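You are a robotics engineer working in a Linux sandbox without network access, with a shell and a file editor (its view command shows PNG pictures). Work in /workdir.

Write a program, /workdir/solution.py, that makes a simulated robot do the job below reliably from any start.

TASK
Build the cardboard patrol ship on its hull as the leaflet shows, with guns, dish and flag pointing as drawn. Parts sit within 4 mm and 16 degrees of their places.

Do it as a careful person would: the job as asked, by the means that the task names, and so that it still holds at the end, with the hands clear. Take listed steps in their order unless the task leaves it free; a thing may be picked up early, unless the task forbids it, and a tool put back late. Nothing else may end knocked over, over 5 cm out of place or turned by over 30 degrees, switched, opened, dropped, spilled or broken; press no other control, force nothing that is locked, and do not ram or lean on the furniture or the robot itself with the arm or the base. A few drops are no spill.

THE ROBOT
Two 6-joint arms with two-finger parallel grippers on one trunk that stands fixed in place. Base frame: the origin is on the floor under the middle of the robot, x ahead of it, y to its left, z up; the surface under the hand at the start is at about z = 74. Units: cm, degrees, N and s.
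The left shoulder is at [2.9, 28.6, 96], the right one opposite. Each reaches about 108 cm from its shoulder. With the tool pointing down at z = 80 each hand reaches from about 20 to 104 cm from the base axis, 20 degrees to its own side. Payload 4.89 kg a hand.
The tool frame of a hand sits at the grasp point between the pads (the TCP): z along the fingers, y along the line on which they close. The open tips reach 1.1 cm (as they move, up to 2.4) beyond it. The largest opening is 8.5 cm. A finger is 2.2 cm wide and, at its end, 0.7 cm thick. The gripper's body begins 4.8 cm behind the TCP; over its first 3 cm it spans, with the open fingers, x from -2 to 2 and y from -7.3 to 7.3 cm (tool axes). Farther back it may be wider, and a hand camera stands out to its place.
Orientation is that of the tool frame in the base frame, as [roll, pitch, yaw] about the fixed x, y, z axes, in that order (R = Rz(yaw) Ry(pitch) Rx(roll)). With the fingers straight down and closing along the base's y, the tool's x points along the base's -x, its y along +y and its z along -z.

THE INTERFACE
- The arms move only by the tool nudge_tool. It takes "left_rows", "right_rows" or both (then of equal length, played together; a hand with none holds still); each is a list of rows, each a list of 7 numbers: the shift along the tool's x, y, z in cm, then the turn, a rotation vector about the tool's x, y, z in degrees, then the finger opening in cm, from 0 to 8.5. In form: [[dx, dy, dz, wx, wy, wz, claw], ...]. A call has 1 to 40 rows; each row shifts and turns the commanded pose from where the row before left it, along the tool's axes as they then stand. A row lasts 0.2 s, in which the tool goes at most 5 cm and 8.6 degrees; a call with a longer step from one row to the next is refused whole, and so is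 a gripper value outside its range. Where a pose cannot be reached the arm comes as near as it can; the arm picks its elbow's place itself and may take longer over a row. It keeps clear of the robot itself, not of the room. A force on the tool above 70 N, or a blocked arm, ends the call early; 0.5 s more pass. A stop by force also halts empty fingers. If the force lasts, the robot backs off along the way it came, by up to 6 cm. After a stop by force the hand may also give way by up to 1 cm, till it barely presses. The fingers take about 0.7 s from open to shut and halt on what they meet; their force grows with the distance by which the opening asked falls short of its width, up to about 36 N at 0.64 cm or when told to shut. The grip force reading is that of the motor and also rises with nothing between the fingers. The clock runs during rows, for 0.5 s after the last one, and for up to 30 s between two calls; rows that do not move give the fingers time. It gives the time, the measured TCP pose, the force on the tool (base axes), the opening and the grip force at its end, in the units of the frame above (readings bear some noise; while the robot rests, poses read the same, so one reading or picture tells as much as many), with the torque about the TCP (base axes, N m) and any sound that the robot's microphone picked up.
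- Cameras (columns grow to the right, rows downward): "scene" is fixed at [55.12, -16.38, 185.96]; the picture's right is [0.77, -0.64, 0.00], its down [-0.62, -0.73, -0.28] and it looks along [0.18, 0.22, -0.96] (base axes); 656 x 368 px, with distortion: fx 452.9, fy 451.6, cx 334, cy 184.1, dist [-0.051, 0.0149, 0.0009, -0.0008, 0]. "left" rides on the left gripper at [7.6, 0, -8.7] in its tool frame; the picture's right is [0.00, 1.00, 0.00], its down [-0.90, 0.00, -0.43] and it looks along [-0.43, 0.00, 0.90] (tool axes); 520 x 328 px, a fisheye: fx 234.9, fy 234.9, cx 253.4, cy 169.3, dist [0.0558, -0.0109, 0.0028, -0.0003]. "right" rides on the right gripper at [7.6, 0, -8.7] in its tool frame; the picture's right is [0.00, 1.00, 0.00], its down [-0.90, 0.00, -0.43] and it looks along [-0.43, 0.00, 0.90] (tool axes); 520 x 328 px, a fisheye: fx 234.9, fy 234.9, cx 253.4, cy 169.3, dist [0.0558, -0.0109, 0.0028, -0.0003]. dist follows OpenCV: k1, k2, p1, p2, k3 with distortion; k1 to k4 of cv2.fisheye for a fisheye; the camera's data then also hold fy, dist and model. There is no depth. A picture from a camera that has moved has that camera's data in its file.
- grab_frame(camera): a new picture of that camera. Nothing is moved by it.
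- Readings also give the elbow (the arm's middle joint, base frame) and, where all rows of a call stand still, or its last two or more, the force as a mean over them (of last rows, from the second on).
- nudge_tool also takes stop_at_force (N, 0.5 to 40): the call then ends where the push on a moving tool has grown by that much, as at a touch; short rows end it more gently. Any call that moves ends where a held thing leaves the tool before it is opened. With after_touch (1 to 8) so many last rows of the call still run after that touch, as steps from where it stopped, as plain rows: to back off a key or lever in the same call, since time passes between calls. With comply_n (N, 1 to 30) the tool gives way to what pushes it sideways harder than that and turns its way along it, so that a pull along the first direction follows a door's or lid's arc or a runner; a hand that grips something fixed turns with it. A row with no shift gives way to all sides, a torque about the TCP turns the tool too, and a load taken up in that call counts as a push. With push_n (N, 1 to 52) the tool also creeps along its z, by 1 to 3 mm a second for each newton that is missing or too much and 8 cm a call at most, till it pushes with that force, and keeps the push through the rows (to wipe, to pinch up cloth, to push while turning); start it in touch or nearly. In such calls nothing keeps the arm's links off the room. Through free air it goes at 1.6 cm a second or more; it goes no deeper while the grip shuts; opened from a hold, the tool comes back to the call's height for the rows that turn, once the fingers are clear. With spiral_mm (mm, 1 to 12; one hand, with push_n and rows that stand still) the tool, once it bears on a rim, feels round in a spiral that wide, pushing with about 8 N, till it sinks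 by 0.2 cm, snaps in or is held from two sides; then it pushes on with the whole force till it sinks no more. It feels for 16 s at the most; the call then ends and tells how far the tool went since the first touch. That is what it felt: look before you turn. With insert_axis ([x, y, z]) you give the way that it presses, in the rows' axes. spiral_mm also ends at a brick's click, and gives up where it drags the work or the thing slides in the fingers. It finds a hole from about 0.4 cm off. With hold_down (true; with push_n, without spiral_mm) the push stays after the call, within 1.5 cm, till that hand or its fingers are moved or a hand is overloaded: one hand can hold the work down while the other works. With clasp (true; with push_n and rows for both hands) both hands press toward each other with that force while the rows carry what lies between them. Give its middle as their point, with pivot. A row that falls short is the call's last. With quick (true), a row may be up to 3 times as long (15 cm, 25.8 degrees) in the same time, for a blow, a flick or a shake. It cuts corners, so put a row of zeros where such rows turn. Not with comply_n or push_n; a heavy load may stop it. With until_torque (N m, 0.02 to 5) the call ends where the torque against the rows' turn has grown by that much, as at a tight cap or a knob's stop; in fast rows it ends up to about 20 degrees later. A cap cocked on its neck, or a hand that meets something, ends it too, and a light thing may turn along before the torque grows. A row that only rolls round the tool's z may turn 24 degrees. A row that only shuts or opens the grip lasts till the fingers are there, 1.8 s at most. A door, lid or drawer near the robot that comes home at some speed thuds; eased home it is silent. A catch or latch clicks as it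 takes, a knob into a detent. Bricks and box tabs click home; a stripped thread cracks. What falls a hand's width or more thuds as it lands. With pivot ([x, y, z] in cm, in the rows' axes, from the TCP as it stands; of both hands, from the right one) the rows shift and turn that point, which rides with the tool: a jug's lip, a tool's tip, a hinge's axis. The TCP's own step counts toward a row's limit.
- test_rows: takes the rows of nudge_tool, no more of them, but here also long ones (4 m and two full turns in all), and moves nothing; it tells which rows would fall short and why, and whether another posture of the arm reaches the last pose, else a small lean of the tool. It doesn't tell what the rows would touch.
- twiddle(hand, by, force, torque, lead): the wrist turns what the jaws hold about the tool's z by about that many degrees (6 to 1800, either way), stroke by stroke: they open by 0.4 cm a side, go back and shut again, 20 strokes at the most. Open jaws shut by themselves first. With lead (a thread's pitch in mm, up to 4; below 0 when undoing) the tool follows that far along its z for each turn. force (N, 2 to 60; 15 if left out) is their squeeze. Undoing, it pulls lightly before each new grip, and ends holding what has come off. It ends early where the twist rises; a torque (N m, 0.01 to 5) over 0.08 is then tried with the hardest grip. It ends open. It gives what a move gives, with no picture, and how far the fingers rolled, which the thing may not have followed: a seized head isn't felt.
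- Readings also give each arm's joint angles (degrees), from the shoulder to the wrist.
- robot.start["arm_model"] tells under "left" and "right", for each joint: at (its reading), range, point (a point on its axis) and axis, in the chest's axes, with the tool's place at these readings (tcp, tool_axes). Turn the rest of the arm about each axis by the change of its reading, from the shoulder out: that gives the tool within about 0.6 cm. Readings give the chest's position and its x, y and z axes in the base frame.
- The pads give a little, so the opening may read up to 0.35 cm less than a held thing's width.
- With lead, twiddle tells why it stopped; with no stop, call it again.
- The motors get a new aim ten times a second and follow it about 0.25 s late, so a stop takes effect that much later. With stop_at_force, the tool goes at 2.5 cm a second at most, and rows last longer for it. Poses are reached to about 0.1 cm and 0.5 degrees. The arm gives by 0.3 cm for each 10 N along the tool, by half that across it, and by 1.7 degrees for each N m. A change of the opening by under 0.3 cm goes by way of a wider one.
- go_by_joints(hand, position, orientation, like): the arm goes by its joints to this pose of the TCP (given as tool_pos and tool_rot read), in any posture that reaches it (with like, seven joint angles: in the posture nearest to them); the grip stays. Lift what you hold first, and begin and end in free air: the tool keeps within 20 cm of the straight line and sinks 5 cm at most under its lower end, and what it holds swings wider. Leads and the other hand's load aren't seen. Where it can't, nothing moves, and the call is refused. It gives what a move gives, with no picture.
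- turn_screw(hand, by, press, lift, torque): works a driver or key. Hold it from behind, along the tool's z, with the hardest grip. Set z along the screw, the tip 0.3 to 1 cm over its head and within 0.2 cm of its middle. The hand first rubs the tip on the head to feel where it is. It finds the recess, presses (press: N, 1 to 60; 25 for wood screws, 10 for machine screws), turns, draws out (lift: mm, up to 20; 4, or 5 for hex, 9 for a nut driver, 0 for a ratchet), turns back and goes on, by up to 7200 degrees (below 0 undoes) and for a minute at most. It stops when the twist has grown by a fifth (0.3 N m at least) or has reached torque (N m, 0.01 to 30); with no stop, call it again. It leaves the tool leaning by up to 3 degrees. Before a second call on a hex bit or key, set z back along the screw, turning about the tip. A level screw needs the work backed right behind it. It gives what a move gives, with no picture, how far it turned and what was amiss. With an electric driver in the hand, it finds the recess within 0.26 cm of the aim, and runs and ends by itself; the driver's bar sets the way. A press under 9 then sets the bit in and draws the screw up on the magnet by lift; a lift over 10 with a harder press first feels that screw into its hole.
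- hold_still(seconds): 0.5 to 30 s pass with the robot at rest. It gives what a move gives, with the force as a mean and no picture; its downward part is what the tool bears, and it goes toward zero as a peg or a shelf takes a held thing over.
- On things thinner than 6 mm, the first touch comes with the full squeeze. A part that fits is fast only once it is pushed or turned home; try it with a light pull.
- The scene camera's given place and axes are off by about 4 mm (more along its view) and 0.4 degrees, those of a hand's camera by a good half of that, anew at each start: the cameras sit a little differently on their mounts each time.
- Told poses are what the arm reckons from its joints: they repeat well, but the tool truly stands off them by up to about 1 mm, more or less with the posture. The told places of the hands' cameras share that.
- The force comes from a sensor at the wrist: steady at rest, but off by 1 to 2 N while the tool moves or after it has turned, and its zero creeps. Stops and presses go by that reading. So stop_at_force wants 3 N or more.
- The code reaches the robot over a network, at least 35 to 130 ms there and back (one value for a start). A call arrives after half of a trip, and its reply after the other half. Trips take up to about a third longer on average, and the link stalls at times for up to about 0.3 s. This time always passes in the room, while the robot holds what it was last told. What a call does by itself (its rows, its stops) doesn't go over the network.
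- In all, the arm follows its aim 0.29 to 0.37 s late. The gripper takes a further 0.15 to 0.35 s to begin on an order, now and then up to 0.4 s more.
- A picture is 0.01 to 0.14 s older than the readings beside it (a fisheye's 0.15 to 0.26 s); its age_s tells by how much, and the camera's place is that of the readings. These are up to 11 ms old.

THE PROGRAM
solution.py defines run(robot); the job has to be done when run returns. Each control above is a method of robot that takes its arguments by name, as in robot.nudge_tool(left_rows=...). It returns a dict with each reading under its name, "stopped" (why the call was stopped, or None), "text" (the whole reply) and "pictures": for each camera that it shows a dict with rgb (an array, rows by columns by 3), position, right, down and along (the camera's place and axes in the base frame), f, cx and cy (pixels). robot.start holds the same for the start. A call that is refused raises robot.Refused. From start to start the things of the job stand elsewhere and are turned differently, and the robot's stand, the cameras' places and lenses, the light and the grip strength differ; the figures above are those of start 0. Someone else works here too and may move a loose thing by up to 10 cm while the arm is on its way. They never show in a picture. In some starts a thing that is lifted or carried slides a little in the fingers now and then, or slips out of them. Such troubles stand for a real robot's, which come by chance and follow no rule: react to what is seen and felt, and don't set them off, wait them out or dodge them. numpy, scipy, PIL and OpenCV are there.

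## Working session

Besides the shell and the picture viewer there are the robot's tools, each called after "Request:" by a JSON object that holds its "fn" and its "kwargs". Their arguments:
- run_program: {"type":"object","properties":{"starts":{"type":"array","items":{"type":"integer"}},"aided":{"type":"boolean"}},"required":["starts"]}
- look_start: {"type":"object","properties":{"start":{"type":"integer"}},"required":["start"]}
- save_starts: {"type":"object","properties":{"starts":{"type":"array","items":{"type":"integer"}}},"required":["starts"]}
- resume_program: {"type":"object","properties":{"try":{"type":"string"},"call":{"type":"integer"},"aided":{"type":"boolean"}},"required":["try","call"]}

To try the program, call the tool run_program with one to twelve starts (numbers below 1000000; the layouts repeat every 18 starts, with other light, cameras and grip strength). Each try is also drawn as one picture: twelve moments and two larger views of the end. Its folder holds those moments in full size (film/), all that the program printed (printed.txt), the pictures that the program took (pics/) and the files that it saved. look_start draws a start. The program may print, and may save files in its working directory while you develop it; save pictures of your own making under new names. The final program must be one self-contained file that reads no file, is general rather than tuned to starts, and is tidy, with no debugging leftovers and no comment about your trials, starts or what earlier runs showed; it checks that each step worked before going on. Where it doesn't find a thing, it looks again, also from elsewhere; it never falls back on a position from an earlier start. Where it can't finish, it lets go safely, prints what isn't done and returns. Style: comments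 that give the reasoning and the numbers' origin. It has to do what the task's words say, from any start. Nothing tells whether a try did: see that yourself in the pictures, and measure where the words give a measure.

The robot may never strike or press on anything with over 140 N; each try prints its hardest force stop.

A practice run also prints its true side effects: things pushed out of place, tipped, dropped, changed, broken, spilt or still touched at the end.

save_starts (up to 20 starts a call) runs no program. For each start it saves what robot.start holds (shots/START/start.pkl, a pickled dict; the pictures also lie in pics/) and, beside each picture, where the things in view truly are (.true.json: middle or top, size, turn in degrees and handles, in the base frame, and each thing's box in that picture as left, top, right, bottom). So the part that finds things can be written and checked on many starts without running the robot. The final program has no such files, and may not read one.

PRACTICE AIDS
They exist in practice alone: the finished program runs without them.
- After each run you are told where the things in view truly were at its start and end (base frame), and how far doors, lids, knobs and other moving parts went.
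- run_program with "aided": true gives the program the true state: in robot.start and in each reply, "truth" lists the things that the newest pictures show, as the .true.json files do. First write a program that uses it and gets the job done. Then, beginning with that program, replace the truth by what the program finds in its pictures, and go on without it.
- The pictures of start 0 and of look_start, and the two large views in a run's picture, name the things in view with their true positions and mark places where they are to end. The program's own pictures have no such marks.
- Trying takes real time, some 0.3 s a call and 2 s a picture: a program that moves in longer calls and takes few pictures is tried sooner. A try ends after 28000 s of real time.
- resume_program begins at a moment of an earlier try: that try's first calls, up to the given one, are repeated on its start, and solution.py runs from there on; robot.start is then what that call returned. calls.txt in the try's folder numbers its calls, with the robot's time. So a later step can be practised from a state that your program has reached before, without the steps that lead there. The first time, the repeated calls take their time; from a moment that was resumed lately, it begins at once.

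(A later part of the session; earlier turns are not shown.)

```bash
cd /workdir && ls -la && wc -l src/* && cat mk.sh rs.sh l.sh && cat hooks.py
```

```text
total 288
drwxr-xr-x 11 agent agent   4096 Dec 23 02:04 .
drwxr-xr-x 22 root  root    4096 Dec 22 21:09 ..
drwxr-xr-x  2 agent agent   4096 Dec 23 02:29 __pycache__
-rw-r--r--  1 agent agent   6542 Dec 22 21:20 base.py
-rw-r--r--  1 agent agent     44 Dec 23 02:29 cfg.py
-rw-r--r--  1 agent agent   2616 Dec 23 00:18 dev.py
-rw-r--r--  1 agent agent   5384 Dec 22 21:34 dims.py
-rw-r--r--  1 agent agent    378 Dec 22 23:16 ed.py
-rw-r--r--  1 agent agent   1402 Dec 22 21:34 exp1.py
-rw-r--r--  1 agent agent    632 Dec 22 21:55 exp2.py
-rw-r--r--  1 agent agent   1168 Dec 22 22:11 exp3.py
-rw-r--r--  1 agent agent   5466 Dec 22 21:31 fitdims.py
-rw-r--r--  1 agent agent   6853 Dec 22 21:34 geom0.py
-rw-r--r--  1 agent agent   4141 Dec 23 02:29 hooks.py
-rwxr-xr-x  1 agent agent    433 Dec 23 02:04 l.sh
-rw-r--r--  1 agent agent    624 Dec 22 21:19 leaf.py
-rw-r--r--  1 agent agent   1604 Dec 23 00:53 lg.py
-rwxr-xr-x  1 agent agent    143 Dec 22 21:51 mk.sh
-rw-r--r--  1 agent agent    840 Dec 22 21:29 ph.py
drwxr-xr-x  2 agent agent   4096 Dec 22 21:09 pics
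-rw-r--r--  1 agent agent   3403 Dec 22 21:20 plan_photo.py
-rwxr-xr-x  1 agent agent    207 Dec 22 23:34 rs.sh
drwxr-xr-x 41 agent agent   4096 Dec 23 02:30 runs
drwxr-xr-x 20 agent agent   4096 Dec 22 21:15 shots
-rw-r--r--  1 agent agent 113335 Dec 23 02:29 solution.py
drwxr-xr-x  2 agent agent   4096 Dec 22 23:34 src
drwxr-xr-x  2 agent agent   4096 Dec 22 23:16 src_v1
drwxr-xr-x  2 agent agent   4096 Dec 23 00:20 src_v2
drwxr-xr-x  3 agent agent   4096 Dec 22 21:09 start0
-rw-r--r--  1 agent agent   1264 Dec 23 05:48 t1.py
-rw-r--r--  1 agent agent    804 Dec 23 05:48 t2.py
-rw-r--r--  1 agent agent    401 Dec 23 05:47 t3.py
-rw-r--r--  1 agent agent   1145 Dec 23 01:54 t4.py
-rw-r--r--  1 agent agent   1437 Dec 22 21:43 tdet.py
-rw-r--r--  1 agent agent   1042 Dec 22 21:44 tdet2.py
drwxr-xr-x  2 agent agent   4096 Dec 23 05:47 tmp
-rw-r--r--  1 agent agent   1644 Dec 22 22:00 tplan.py
-rw-r--r--  1 agent agent    437 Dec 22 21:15 tr.py
-rw-r--r--  1 agent agent    959 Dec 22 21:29 util.py
   229 src/a_geom.py
   252 src/b_kit.py
    68 src/c_view.py
   172 src/d_fit.py
    38 src/e0_mat.py
   102 src/e1_find.py
   109 src/e2_cloud.py
   114 src/f_arm.py
   385 src/g_bench.py
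    85 src/h_rig.py
   244 src/i_scout.py
   352 src/j_build.py
  2150 total
#!/bin/bash
# usage: mk.sh [extra files]  -> solution.py with DEV lines kept
cat src/*.py "$@" > solution.py; python -m py_compile solution.py
#!/bin/bash
# usage: rs.sh RUNDIR STATE 'cfg'  -> solution.py that resumes there
echo "$3;RESUME='/workdir/runs/$1/state_$2.pkl'" > cfg.py; ./mk.sh hooks.py cfg.py; grep "CHECKPOINT $2 " runs/$1/printed.txt
#!/bin/bash
date; python lg.py "$@" | sed -E 's/; -?0\.[0-9]+ \[[^]]*\] [0-9]+; -?0\.[0-9]+ \[[^]]*\] [0-9]+;//g; s/ flat [0-9.]+ odd 0.00//g; s/ lean 0\.[0-9]+//; s/ (ev [0-9]+)\.[0-9]+ (-?[0-9]+)\.0 \[[^]]*\]/ \1\/\2/g; s/it has slipped out of the fingers/SLIP/g; s/it is not where it was/MOVED/g; s/(SEEK|EXAM) [a-z ]+/\1 /g; s/\[-?0\.0?[0-9]? +-?0\.0?[0-9]? +1\. *\]/up/g; s/^insp( [4-9][0-9]){20} . parts are mounted./insp ok/'


# ---- development hooks ----
import pickle,time,sys
np.set_printoptions(precision=2,suppress=True,linewidth=200)
CALLS=[0,0.0]
def log(*a): print('%4d'%CALLS[0],*[('%.2f'%x if isinstance(x,(float,np.floating)) else x) for x in a],flush=True)
def diff(A,B):
    d=untwist(inverse(A)@B);return '[%.2f %.2f %.2f|%.1f %.1f %.1f]'%(*d[:3],*np.degrees(d[3:]))
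class Counting:
    def __init__(s,r): s.r=r;s.start=r.start;s.Refused=r.Refused
    def __getattr__(s,n):
        def f(**k):
            CALLS[0]+=1;rep=getattr(s.r,n)(**k);CALLS[1]=rep.get('clock',CALLS[1])
            extra={a:b for a,b in rep.items() if not a.startswith(('left_','right_','chest','left j','right j')) and not a.startswith('stopped in') and a not in('text','pictures','stopped','clock','taken','truth')}
            if extra: log('   extra',extra)
            if n=='grab_frame': s.pic=rep['pictures'][k['camera']]
            return rep
        return f
def dump(b,tag):
    if tag in DUMPED: return
    DUMPED.append(tag)
    t=lambda p:p and (p.name,p.T)
    pickle.dump(dict(calls=CALLS[0],table=b.bench.table,mat=b.bench.mat,ship=b.bench.ship.T,loose=[t(p) for p in b.bench.loose],mounted=[t(p) for p in b.bench.mounted.values()],keys=list(b.bench.mounted),
       hands=[{**h.__dict__,'load':t(h.load)} for h in b.hands]),open('state_%s.pkl'%tag,'wb'))
    log('CHECKPOINT',tag,'clock',CALLS[1],'cpu',time.process_time(),'MB',__import__('resource').getrusage(0).ru_maxrss//1024)
def restore(robot,fn):
    d=pickle.load(open(fn,'rb'));b=Builder.__new__(Builder);b.robot=robot;B=b.bench=Bench();t=lambda p:p and Thing(p[0],SHAPES[p[0]],p[1])
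    CALLS[0]=d['calls'];B.table=d['table'];B.mat=d['mat'];B.ship=t(('hull',d['ship']));B.loose=[t(p) for p in d['loose']];B.mounted=dict(zip(d.get('keys',range(20)),map(t,d['mounted'])));B.rebuild_ship()
    b.hands=[];b.last_seen={};b.refuted=[];b.unfound=Counter()
    for h in d['hands']:
        H=Hand.__new__(Hand);H.__dict__.update(h);H.load=t(H.load);b.hands.append(H)
    return b
_look=Rig.look
def look(s,hand):
    v=_look(s,hand)
    with open('views.pkl','ab') as f: pickle.dump(dict(call=CALLS[0],hand=hand.name,pic={**s.robot.pic,'rgb':cv2.imencode('.png',s.robot.pic['rgb'])[1]},tools={h.name:(h.tool,h.opening,h.load and (h.load.name,h.load.T)) for h in s.hands}),f)
    return v
Rig.look=look
_mount=Builder.mount
def mount(s,n):
    if n>=UNTIL or n in SKIP or LEAFLET[n].parent not in ['hull']+[p.name for p in s.bench.mounted.values()]: return
    dump(s,n)
    try:_mount(s,n)
    except Trouble as e:
        log('FAILED',e)
        if not RESUME and not PRACTICE: raise
        SKIP.append(n)
SKIP=[];PRACTICE=False;DUMPED=[]
DROP=[];UNTIL=20;RNG=np.random.default_rng();OVER=0.5
_insert=Builder.insert
def insert(s,step,plan):
    # practice drop of my own: open the fingers somewhere on the way
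    k=[i for i,x in enumerate(LEAFLET) if x is step][0]
    if k in DROP:
        DROP.remove(k);h=plan.take.hand;T=plan.goal@inverse(h.load.T);over=RNG.random()<OVER
        d=apply(pose(yaw=yaw_of(s.bench.ship.T)),[RNG.uniform(-6,6),RNG.uniform(-4.5,4.5) if over else RNG.choice([-1,1])*RNG.uniform(5,12),RNG.uniform(2,6) if over else 6])
        if not over: P=h.path(h.aim,T,1);T=P[int(len(P)*RNG.random()**1.3)];d=[0,0,max((plan.goal@inverse(h.load.T))[2,3]+6,84.5)-T[2,3]]
        T=s.bench.raised(h,h.drawn_in(shifted(T,d)@pose(pitch=RNG.normal()*8,roll=RNG.normal()*5)),[h.opening+1],1.5);s.travel(h,T);a=h.asked;ld=h.load;h.load=None
        log('PRACTICEDROP',apply(inverse(s.bench.ship.T),T[:3,3]));s.fingers(h,a+1.6);h.load=ld;s.fingers(h,a)
    _insert(s,step,plan)
Builder.insert=insert
Builder.mount=mount
_inspect=Builder.inspect
def inspect(s):
    dump(s,20)
    if UNTIL==20:_inspect(s)
    else: raise KeyboardInterrupt
Builder.inspect=inspect
_run=run
RESUME=None
def run(robot):
    global Builder
    robot=Counting(robot)
    if RESUME:
        b=restore(robot,RESUME);b.survey=lambda:None;Builder=lambda r:b
    try: _run(robot)
    except KeyboardInterrupt: pass
    except Exception:
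        import traceback;traceback.print_exc(file=sys.stdout)
    print('\n'*3000)
```

```bash
cd /workdir && cat src/a_geom.py src/b_kit.py src/c_view.py
```

```text
import functools
import itertools
import math
from collections import Counter, namedtuple

import cv2
import numpy as np
from scipy.spatial import ConvexHull
from scipy.spatial.transform import Rotation

# ---------------------------------------------------------------------------
# Poses: 4x4 matrices; lengths in cm, angles in degrees
# ---------------------------------------------------------------------------


def pose(xyz=(0, 0, 0), yaw=0.0, pitch=0.0, roll=0.0):
    T = twist([*xyz, 0, 0, math.radians(yaw)])
    if pitch or roll:
        T = T @ twist([0, 0, 0, 0, math.radians(pitch), 0]) @ twist([0, 0, 0, math.radians(roll), 0, 0])
    return T


def inverse(T):
    out = np.eye(4)
    out[:3, :3] = T[:3, :3].T
    out[:3, 3] = -T[:3, :3].T @ T[:3, 3]
    return out


def apply(T, points):
    return np.asarray(points, float) @ T[:3, :3].T + T[:3, 3]


def shifted(T, by):
    out = T.copy()
    out[:3, 3] += by
    return out


def twist(v):
    """The pose for a shift (cm) and a rotation vector (radians)."""
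    T = np.eye(4)
    T[:3, :3] = cv2.Rodrigues(np.array(v[3:], float))[0]
    T[:3, 3] = v[:3]
    return T


def untwist(T):
    return np.r_[T[:3, 3], Rotation.from_matrix(T[:3, :3]).as_rotvec()]


def apart(A, B):
    """The distance (cm) and the angle (degrees) between two poses."""
    step = untwist(inverse(A) @ B)
    return np.linalg.norm(step[:3]), math.degrees(np.linalg.norm(step[3:]))


def yaw_of(T):
    return math.degrees(math.atan2(T[1, 0], T[0, 0]))


def tilt_of(T):
    return math.degrees(math.acos(np.clip(T[2, 2], -1, 1)))


def wrap(angle, period=360.0):
    return (angle + period / 2) % period - period / 2


def unit(v):
    v = np.asarray(v, float)
    return v / (np.linalg.norm(v, axis=-1, keepdims=True) + 1e-12)


# ---------------------------------------------------------------------------
# Shapes: unions of convex solids
# ---------------------------------------------------------------------------


class Shape:
    """Convex solids, each given as (corner points, paint, is it rounded)."""

    def __init__(self, solids):
        self.solids = solids
        corners, planes, edges, first, paint = [], [], [], [], []
        for points, colour, rounded in solids:
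            hull = ConvexHull(points)
            # The hull comes in triangles: those in one plane are one face.
            same = np.abs(hull.equations[:, None] - hull.equations).max(2) < 1e-5
            leaders, face = np.unique(same.argmax(1), return_inverse=True)
            for a, neighbours in enumerate(hull.neighbors):
                for b in neighbours:
                    if face[a] < face[b]:
                        i, j = np.intersect1d(hull.simplices[a], hull.simplices[b])
                        bend = hull.equations[a, :3] @ hull.equations[b, :3]
                        crease = bend < (0.3 if rounded else 0.8)
                        edges.append([len(corners) + i, len(corners) + j,
                                      len(planes) + face[a], len(planes) + face[b], crease])
            first.append(len(planes))
            corners.extend(points)
            planes.extend(hull.equations[leaders])
            paint.extend([colour] * len(leaders))
        self.corners = np.array(corners, float)
        self.planes = np.array(planes)
        self.edges = np.array(edges, int)
        self.first = np.array(first)
        self.paint = np.array(paint)
        self.solid = np.searchsorted(self.first, np.arange(len(planes)), "right") - 1
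        self.middle = (self.corners.min(0) + self.corners.max(0)) / 2
        self.radius = np.linalg.norm(self.corners - self.middle, axis=1).max()

    def rim(self):
        """Points along all edges, closer together than a fingertip is thick."""
        spacing = max(0.4, self.radius / 50)
        return np.vstack([np.linspace(a, b, int(np.linalg.norm(a - b) / spacing) + 2)
                          for a, b in self.corners[self.edges[:, :2]]])

    def cast(self, eye, rays):
        """Distance along each unit ray to the shape (inf: a miss), and the face hit."""
        dist, face = np.full(len(rays), np.inf), np.full(len(rays), -1)
        to = self.middle - eye
        within = np.flatnonzero(to @ to - (rays @ to) ** 2 < self.radius ** 2)
        batch = 200000 // len(self.planes)      # keeps the arrays near a megabyte
        for near in (within[k:k + batch] for k in range(0, len(within), batch)):
            slope = (rays[near] @ self.planes[:, :3].T).astype(np.float32) + 1e-12
            t = -(self.planes[:, :3] @ eye + self.planes[:, 3]).astype(np.float32) / slope
            entry = np.where(slope < 0, t, -np.inf)
            t_in = np.maximum.reduceat(entry, self.first, axis=1)
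            t_out = np.minimum.reduceat(np.where(slope > 0, t, np.inf), self.first, axis=1)
            t_in[(t_in >= t_out) | (t_in < 0)] = np.inf
            dist[near] = t_in.min(1)
            hit = np.where(self.solid == t_in.argmin(1)[:, None], entry, -np.inf).argmax(1)
            face[near] = np.where(np.isfinite(dist[near]), hit, -1)
        return dist, face

    def distance(self, points):
        """A lower bound of each point's distance from the shape; negative inside."""
        side = points @ self.planes[:, :3].T + self.planes[:, 3]
        return np.maximum.reduceat(side, self.first, axis=1).min(1)

    def outline(self, eye, spacing):
        """Points on the edges that show from eye, and the edges' directions there."""
        front = self.planes[:, :3] @ eye + self.planes[:, 3] > 0
        a, b = front[self.edges[:, 2]], front[self.edges[:, 3]]
        edges = self.edges[(a != b) | (a & b & (self.edges[:, 4] > 0))]
        span = self.corners[edges[:, 1]] - self.corners[edges[:, 0]]
        length = np.linalg.norm(span, axis=1)
        ends = np.cumsum(length)
        run = np.arange(spacing / 2, ends[-1], spacing)
        which = np.searchsorted(ends, run)
        share = 1 - (ends[which] - run) / length[which]
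        points = self.corners[edges[which, 0]] + share[:, None] * span[which]
        along = unit(span[which])
        # An edge shows if nothing lies before it and its two sides look different.
        depth = np.linalg.norm(points - eye, axis=1)
        across = np.cross(along, (points - eye) / depth[:, None])
        aside = 0.012 * unit(across)
        dist, face = self.cast(eye, unit(np.vstack([points + aside, points - aside]) - eye))
        (d1, d2), (f1, f2) = np.minimum(dist, 1e4).reshape(2, -1), face.reshape(2, -1)
        alike = ((self.planes[f1, :3] * self.planes[f2, :3]).sum(1) > 0.9) & (
            self.paint[f1] == self.paint[f2]) & (np.abs(d1 - d2) < 0.3)
        keep = (np.abs(np.minimum(d1, d2) - depth) < 0.2) & ~alike
        keep &= self.distance(points) > -0.004
        keep &= np.linalg.norm(across, axis=1) > 0.25
        return points[keep], along[keep]


def ring(x0, x1, half, z, y=0.0):
    return [(x, y + s * half, z) for x in (x0, x1) for s in (-1, 1)]


def box(x0, x1, y0, y1, z0, z1, paint):
    return [(x, y, z) for x in (x0, x1) for y in (y0, y1) for z in (z0, z1)], paint, False


def circle(radius, z, sides, x=0.0, y=0.0):
    turn = (np.arange(sides) + 0.5) * 2 * np.pi / sides
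    return [(x + radius * math.cos(a), y + radius * math.sin(a), z) for a in turn]


def rod(start, end, radius, paint, sides=10):
    """A cylinder whose axis lies in a plane of constant y."""
    axis = unit(np.subtract(end, start))
    frame = np.array([np.cross([0, 1, 0], axis), [0, 1, 0], axis])
    rim = np.array(circle(radius, 0, sides)) @ frame
    return list(rim + start) + list(rim + end), paint, True


class Thing:
    """A shape at a pose."""

    def __init__(self, name, shape, T):
        self.name, self.shape, self.T = name, shape, T
        self.examined = False       # whether it has been seen closely from all sides

    @property
    def middle(self):
        return apply(self.T, self.shape.middle)

    def cast(self, eye, rays):
        return self.shape.cast(apply(inverse(self.T), eye), rays @ self.T[:3, :3])

    def distance(self, points):
        return self.shape.distance(apply(inverse(self.T), points))

    @property
    def corners(self):
        return apply(self.T, self.shape.corners)

    @property
    def height(self):
        return np.ptp(self.corners[:, 2])

    def at(self, T):
        return Thing(self.name, self.shape, T)

    def gap(self, others, enough):
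        """The free distance to the nearest of others, told only up to enough."""
        if not others:
            return enough
        rough = self.distance([other.middle for other in others])
        for other, distance in zip(others, rough):
            if distance - other.shape.radius < enough > 0:
                corners = other.distance(self.corners).min()
                # No edge of a part or of the hand is long enough to dip 6 cm under its ends.
                if corners < enough + 6:
                    enough = min(enough, corners, self.distance(apply(other.T, other.shape.rim)).min())
        return enough


# ---------------------------------------------------------------------------
# The kit. All sizes were measured in close pictures of the parts. Each part's
# origin lies in its underside; as mounted, x points aft and z up.
# ---------------------------------------------------------------------------

DECK = 6.0          # the deck's height over the table
DECK_OUTLINE = [(-21.5, 0.01), (-16, 2.4), (-9, 3.8), (15, 3.8), (21.5, 3.4)]


def square_peg(x, y, z, height):
    return (ring(x - 0.25, x + 0.25, 0.25, z, y)
            + ring(x - 0.25, x + 0.25, 0.25, z + height - 0.3, y)
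            + ring(x - 0.08, x + 0.08, 0.08, z + height, y)), "peg", False


def round_peg(x, y, z, height):
    return (circle(0.255, z, 8, x, y) + circle(0.255, z + height - 0.3, 8, x, y)
            + circle(0.08, z + height, 8, x, y)), "peg", True


def hole(x=0.0, y=0.0, depth=0.3):
    """A peg's hole, as a dark patch in the underside."""
    return box(x - 0.27, x + 0.27, y - 0.27, y + 0.27, -0.01, depth, "dark")


def slab(half_outline, z0, z1, paint):
    return [(x, s * y, z) for x, y in half_outline for s in (-1, 1) for z in (z0, z1)], paint, False


SHAPES = {name: Shape(solids) for name, solids in {
    "hull": [
        slab(DECK_OUTLINE, 5.97, DECK, "deck"),
        (ring(-15, 20.5, 2.0, 5.6) + ring(-9, 15, 3.4, 5.6) + ring(-13, 19, 0.8, 2.5), "hidden", True),
        box(-15, 15, -5.5, 5.5, 0, 1.35, "card"),
        square_peg(-16.6, 0, DECK, 1.0), square_peg(-12, 0, DECK, 1.3),
        round_peg(-7, 0, DECK, 1.3), round_peg(0.8, 0, DECK, 1.3), square_peg(6, 0, DECK, 1.0),
        round_peg(12, 1.6, DECK, 1.3), round_peg(12, -1.6, DECK, 1.3),
        round_peg(15.8, 0, DECK, 0.8), round_peg(19.8, 0, DECK, 0.8)],
    "anchor locker": [box(-0.9, 0.9, -0.9, 0.9, 0, 1.5, "grey"), hole()],
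    "gun platform": [
        (ring(-1.9, 1.9, 1.5, 0) + ring(-1.5, 1.5, 1.3, 2.2), "white", False),
        square_peg(0, 0, 2.2, 1.0), hole()],
    "deckhouse": [
        (ring(-5.3, 5.3, 2.9, 0) + ring(-4.7, 5.3, 2.9, 2.4), "white", False),
        round_peg(0.2, 0, 2.4, 1.3), round_peg(3.8, 0, 2.4, 1.3), hole(-3.9), hole(3.9),
        square_peg(-3.6, 1.7, 2.4, 1.0), square_peg(-3.6, -1.7, 2.4, 1.0),
        *[box(x - 0.4, x + 0.4, -2.91, 2.91, 1.1, 1.58, "dark")
          for x in -1.42 + 1.1 * np.arange(6)]],
    "tube cradle": [
        box(-2.7, 2.7, -2.9, 2.9, 0, 1.0, "grey"), box(-0.75, 0.75, -2.55, 2.55, 1.0, 1.5, "grey"),
        *[box(2.25 * s, 2.7 * s, -2.55, 2.55, 1.0, 1.5, "grey") for s in (-1, 1)],
        *[box(-2.7, 2.7, 2.55 * s, 2.9 * s, 1.0, 1.5, "grey") for s in (-1, 1)], hole()],
    "tube bundle": [
        ([(x + u, y, z + v) for u, v, _ in circle(0.35, 0, 12) for y in (-2.5, 2.5)
          for x in (-0.34, 0.34) for z in (0.34, 1.06)], "blue", True)],
    "helideck": [
        box(-3.5, 3.5, -2.9, 2.9, 0, 1.2, "grey"), box(-0.6, 0.6, -0.2, 0.2, 1.0, 1.21, "white"),
        *[box(0.6 * s, 1.0 * s, -1.3, 1.3, 1.0, 1.21, "white") for s in (-1, 1)], hole(-2), hole(2)],
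    "hangar": [
        (ring(-2, 2, 2.9, 0) + ring(-1, 2, 2.9, 2.6), "white", False),
        square_peg(0.6, 1.7, 2.6, 1.0), square_peg(0.6, -1.7, 2.6, 1.0),
        box(1.8, 2.01, -1.1, 1.1, 0.35, 1.95, "dark"), hole(0, -1.6), hole(0, 1.6)],
    "bridge": [
        slab([(-3.1, 1.15), (-2.2, 2.3), (3.1, 2.3)], 0, 2.6, "green"),
        round_peg(-1.5, 0, 2.6, 1.0), square_peg(1.7, 0, 2.6, 1.3), hole(-1.8), hole(1.8),
        *[box(x - 0.38, x + 0.38, -2.31, 2.31, 1.55, 2.17, "dark")
          for x in -1.65 + 1.065 * np.arange(5)]],
    "small gun": [
        box(-0.7, 0.7, -0.7, 0.7, 0, 1.5, "card"), rod((-0.6, 0, 1.02), (-3.0, 0, 1.12), 0.14, "blue"),
        hole()],
    "main gun": [
        (circle(1.35, 0, 8) + circle(1.35, 1.2, 8) + circle(0.7, 1.9, 8), "card", False),
        rod((-1, 0, 1.0), (-5.63, 0, 1.71), 0.2, "blue"), hole()],
    "radome": [
        (circle(0.9, 0, 16) + [p for a in (0, 0.35, 0.7, 1.05, 1.35)
                               for p in circle(0.9 * math.cos(a), 1.2 + math.sin(a), 16)],
         "white", True), hole()],
    "mast tower": [
        (ring(-1.2, 1.2, 1.2, 0) + ring(-0.9, 0.9, 0.9, 4.0), "green", False),
        square_peg(0, 0, 4.0, 2.2), hole()],
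    "mast platform": [
        box(-2.5, 2.5, -1.5, 1.5, 0, 1.0, "green"), square_peg(-1.5, 0, 1.0, 1.0), hole(0.9, 0, 1.01)],
    "radar dish": [
        box(-0.65, 0.65, -0.7, 0.7, 0, 2.6, "grey"),
        rod((-0.83, 0, 1.9), (-0.64, 0, 1.9), 1.31, "white", 20), hole()],
    "mast": [box(-0.7, 0.7, -0.7, 0.7, 0, 3.2, "yellow"), square_peg(0, 0, 3.2, 1.0), hole()],
    "red flag": [
        box(-0.65, 0.65, -0.65, 0.65, 0, 1.5, "white"), rod((0, 0, 1.5), (0, 0, 4.38), 0.09, "peg", 8),
        box(0.08, 1.7, -0.03, 0.03, 3.1, 4.3, "red"), hole()],
}.items()}

# The turn about its upright after which a part is the same again.
PERIOD = dict.fromkeys(SHAPES, 360) | {
    "anchor locker": 90, "mast tower": 90, "mast": 90, "radome": 90,
    "gun platform": 180, "tube cradle": 180, "tube bundle": 180, "helideck": 180}

# The leaflet's steps 2 to 12, in their order: the part, what it goes on, where in the
# frame of that, and how deep its peg or slot is. Only the hangar's guns point aft.
Step = namedtuple("Step", "name parent seat depth")
LEAFLET = [
    Step("anchor locker", "hull", pose([-16.6, 0, DECK]), 1.0),
    Step("gun platform", "hull", pose([-12, 0, DECK]), 1.3),
    Step("deckhouse", "hull", pose([-3.1, 0, DECK]), 1.3),
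    Step("tube cradle", "hull", pose([6, 0, DECK]), 1.0),
    Step("tube bundle", "tube cradle", pose([-1.5, 0, 1.0]), 0.5),
    Step("tube bundle", "tube cradle", pose([1.5, 0, 1.0]), 0.5),
    Step("helideck", "hull", pose([17.8, 0, DECK]), 0.8),
    Step("hangar", "hull", pose([12, 0, DECK]), 1.3),
    Step("bridge", "deckhouse", pose([2, 0, 2.4]), 1.3),
    Step("small gun", "deckhouse", pose([-3.6, 1.7, 2.4]), 1.0),
    Step("small gun", "deckhouse", pose([-3.6, -1.7, 2.4]), 1.0),
    Step("small gun", "hangar", pose([0.6, 1.7, 2.6], 180), 1.0),
    Step("small gun", "hangar", pose([0.6, -1.7, 2.6], 180), 1.0),
    Step("radome", "bridge", pose([-1.5, 0, 2.6]), 1.0),
    Step("main gun", "gun platform", pose([0, 0, 2.2]), 1.0),
    Step("mast tower", "bridge", pose([1.7, 0, 2.6]), 1.3),
    Step("mast platform", "mast tower", pose([-0.9, 0, 4.0]), 2.2),
    Step("radar dish", "mast platform", pose([-1.5, 0, 1.0]), 1.0),
    Step("mast", "mast platform", pose([0.9, 0, 1.0]), 1.2),
    Step("red flag", "mast", pose([0, 0, 3.2]), 1.0),
]

# Pairs of faces that the pads can pinch: the line of closing, the width, and points
# 0.2 cm apart that cover the faces, laid in the plane midway between them.
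Pinch = namedtuple("Pinch", "axis width face")


def pinches(x0, x1, half, z0, z1, axes, turns=(0,)):
    low, high = np.array([x0, -half, z0]), np.array([x1, half, z1])
    found = []
    for k, turn in itertools.product(map("xyz".index, axes), turns):
        ticks = [np.linspace(a + 0.1, b - 0.1, round((b - a) / 0.2)) for a, b in zip(low, high)]
        ticks[k] = [(low[k] + high[k]) / 2]
        face = apply(pose(yaw=turn), list(itertools.product(*ticks)))
        found.append(Pinch(pose(yaw=turn)[:3, k], high[k] - low[k], face))
    return found


PINCHES = {
    "anchor locker": pinches(-0.9, 0.9, 0.9, 0, 1.5, "xyz"),
    "gun platform": (pinches(-1.7, 1.7, 1.47, 0, 2.2, "yz")
                     + pinches(-1.85, 1.85, 0.6, 0, 1.0, "x")),
    "deckhouse": pinches(-4.9, 5.3, 2.9, 0, 2.4, "yz"),
    "tube cradle": pinches(-2.7, 2.7, 2.9, 0, 1.5, "xyz"),
    "tube bundle": pinches(-0.7, 0.7, 2.5, 0, 1.4, "xyz"),
    "helideck": pinches(-3.5, 3.5, 2.9, 0, 1.2, "xyz"),
    "hangar": pinches(-1.6, 2, 2.9, 0, 2.6, "y") + pinches(-1, 2, 2.9, 0, 2.6, "z"),
    "bridge": pinches(-2.2, 3.1, 2.3, 0, 2.6, "yz") + pinches(-3.1, 3.1, 1.15, 0, 2.6, "x"),
    "small gun": pinches(-0.7, 0.7, 0.7, 0, 1.5, "xyz"),
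    "main gun": (pinches(-0.6, 0.6, 1.25, 0, 1.2, "y", (0, 45, -45))
                 + pinches(-0.6, 0.6, 0.6, 0, 1.9, "z")),
    "radome": pinches(-0.5, 0.5, 0.9, 0, 1.4, "y", np.arange(0, 180, 22.5)),
    "mast tower": pinches(-1.17, 1.17, 1.17, 0, 4.0, "xy"),
    "mast platform": pinches(-2.5, 2.5, 1.5, 0, 1.0, "xyz"),
    "radar dish": (pinches(-0.65, 0.65, 0.7, 0, 2.6, "y") + pinches(-0.83, 0.65, 0.7, 0.6, 2.6, "x")
                   + pinches(-1.13, -0.33, 1.31, 1.5, 2.3, "y")),       # by the disc's rim
    "mast": pinches(-0.7, 0.7, 0.7, 0, 3.2, "xy"),
    "red flag": pinches(-0.65, 0.65, 0.65, 0, 1.5, "xy"),
}


@functools.cache
def centre_of(name):
    """A part's centre of mass."""
    corners = SHAPES[name].corners
    ticks = corners.min(0) + np.outer(np.arange(0.5, 24) / 24, np.ptp(corners, axis=0))
    points = np.array(list(itertools.product(*ticks.T)))
    return points[SHAPES[name].distance(points) < 0].mean(0)


def tipping(up):
    """The least turn that brings the given direction to the top."""
    return twist([0, 0, 0, *Rotation.align_vectors([0, 0, 1], up)[0].as_rotvec()])


@functools.cache
def rests(name, margin=0.0):
    """The poses in which a part can lie on the plane z = 0, the upright one first. It must
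    not fall over when it is rocked by margin degrees."""
    planes = ConvexHull(SHAPES[name].corners).equations
    downs, heights = planes[:, :3], -planes @ np.r_[centre_of(name), 1]
    found = [np.eye(4)]
    # Rolled over, a bundle is the same again: it can only differ by standing on end.
    for k in np.flatnonzero((np.abs(downs[:, 1]) > 0.9) | (name != "tube bundle")):
        T = tipping(-downs[k])
        plumb_lines = np.array(circle(math.radians(margin), -1, 12)) @ T[:3, :3]
        pierced = downs[(plumb_lines @ downs.T / heights).argmax(1)]
        if min(pierced @ downs[k]) > 0.998 and max(-R[2, :3] @ downs[k] for R in found) < 0.9:
            found.append(shifted(T, [0, 0, heights[k]] - apply(T, centre_of(name))))
    return found


def nearest_rest(part):
    return max(rests(part.name), key=lambda rest: rest[2, :3] @ part.T[2, :3])


def lookalikes(part):
    """The part turned about the middle of its body in the 24 ways that a die can be."""
    middle = pose(PINCHES[part.name][0].face.mean(0))
    return [part.at(part.T @ middle @ twist([0, 0, 0, *turn]) @ inverse(middle))
            for turn in Rotation.create_group("O").as_rotvec()]


def misplacement(part, seat):
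    """How far the part is from its seat, in cm and degrees."""
    period = 5 if part.name == "radome" else PERIOD[part.name]
    return min((apart(part.T, seat @ pose(yaw=turn)) for turn in range(0, 360, period)),
               key=lambda offset: offset[1])


# ---------------------------------------------------------------------------
# The hand, in its tool frame: the robot's description, and one hand seen by the other
# ---------------------------------------------------------------------------

PAD = 1.1           # half a finger's width


def tip_reach(opening):
    """How far the tips stand beyond the TCP: they swing on 5.75 cm links, from 1.1 to 2.4."""
    return math.sqrt(5.75 ** 2 - (opening / 2 - 0.57) ** 2) - 3.3


def finger_solids(opening):
    tip, solids = tip_reach(opening), []
    # Sections of a finger: half its width, then (outward from its pad, back from its tip).
    sections = [(PAD, [(0, 0), (0.75, 0), (1.35, 0.6), (1.35, 3.8), (0, 3.8)]),
                (1.4, [(0.3, 3.7), (1.4, 3.6), (3.1, 4.7), (3.1, 5.6), (0.3, 5.0)])]
    for side in (-1, 1):
        for half, section in sections:
            solids.append([(x, side * (opening / 2 + out), tip - back)
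                           for out, back in section for x in (-half, half)])
        links = [(opening / 2 + 0.2, tip - 4.4), (opening / 2 + 3.1, tip - 5.0),
                 (6.6 + opening / 12, -6.8 - opening / 10), (0.7, -8.0), (3.5, -9.0)]
        solids.append([(x, side * y, z) for y, z in links for x in (-2, 2)])
    solids.append(ring(-2, 2, 1.5, -4.8) + ring(-2, 2, 4.2, -8.5) + ring(-2, 2, 3.8, -10.5))
    return [np.array(solid) for solid in solids]


@functools.cache
def finger_cover(opening):
    """What the fingers hide in a picture, with 0.1 cm to spare for their blurred rims."""
    return Shape([(s + 0.1 * np.sign(s - s.mean(0)), "dark", False) for s in finger_solids(opening)])


@functools.cache
def hand_bulk(opening):
    """The fingers, the round body up to the wrist, the camera, and the plug across from it."""
    return Shape([*[(s, "dark", False) for s in finger_solids(opening)],
                  (circle(4.1, -10, 8) + circle(5.0, -29, 8), "dark", True),
                  box(3.5, 10.5, -2.8, 2.8, -13, -7.8, "dark"), box(-6, -3, -2.2, 2.2, -12.5, -8, "dark")])


# ---------------------------------------------------------------------------
# Pictures
# ---------------------------------------------------------------------------


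def camera_pose(picture):
    axes = np.array([picture["right"], picture["down"], picture["along"]], float).T
    return twist([*picture["position"], *Rotation.from_matrix(axes).as_rotvec()])


class View:
    """A hand camera's picture, with the hand as it stood."""

    def __init__(self, picture, hand):
        self.hand, self.told = hand, hand.tool @ hand.mount
        self.covers = [Thing("fingers", finger_cover(round(hand.opening, 1)), hand.tool)]
        self.focal = np.array([picture["f"], picture.get("fy", picture["f"])], float)
        self.centre = np.array([picture["cx"], picture["cy"]], float)
        self.lens = np.r_[np.array(picture["dist"], float)[3::-1], 1.0]
        self.rgb = cv2.GaussianBlur(np.asarray(picture["rgb"], np.float32), (0, 0), 0.6)

    @property
    def camera(self):
        return self.told @ twist(self.hand.mount_error)

    @property
    def eye(self):
        return self.camera[:3, 3]

    def project(self, points):
        q = apply(inverse(self.camera), points)
        r = np.hypot(q[..., 0], q[..., 1]) + 1e-12
        angle = np.minimum(np.arctan2(r, q[..., 2]), 1.6)
        scale = angle * np.polyval(self.lens, angle * angle) / r
        return q[..., :2] * scale[..., None] * self.focal + self.centre

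    def rays(self, pixels):
        flat = (np.asarray(pixels, float) - self.centre) / self.focal
        r = np.linalg.norm(flat, axis=-1, keepdims=True) + 1e-12
        angle = r
        for _ in range(6):
            angle = r / np.polyval(self.lens, angle * angle)
        local = np.concatenate([flat * np.sin(angle) / r, np.cos(angle)], -1)
        return local @ self.camera[:3, :3].T

    def inside(self, pixels):
        """Within the frame and within the lens's circle, which ends near 1.1 rad."""
        rows, columns = self.rgb.shape[:2]
        u, v = pixels[..., 0], pixels[..., 1]
        lit = np.hypot(u - self.centre[0], v - self.centre[1]) < 1.06 * self.focal[0]
        return lit & (u > 3) & (u < columns - 4) & (v > 3) & (v < rows - 4)

    def sees(self, points, others):
        """Which points lie in the picture, hidden neither by the fingers nor by others."""
        eye = self.eye
        rays, depth = unit(points - eye), np.linalg.norm(points - eye, axis=1)
        seen = self.inside(self.project(points))
        for other in [*self.covers, *others]:
            seen &= other.cast(eye, rays)[0] > depth - 0.15
        return seen

    def sample(self, pixels):
        grid = np.asarray(pixels, np.float32)
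        grid = grid if grid.ndim == 3 else grid[None]
        out = cv2.remap(self.rgb, grid, None, cv2.INTER_CUBIC, borderMode=cv2.BORDER_REPLICATE)
        return out.reshape(np.shape(pixels)[:-1] + (3,))
```

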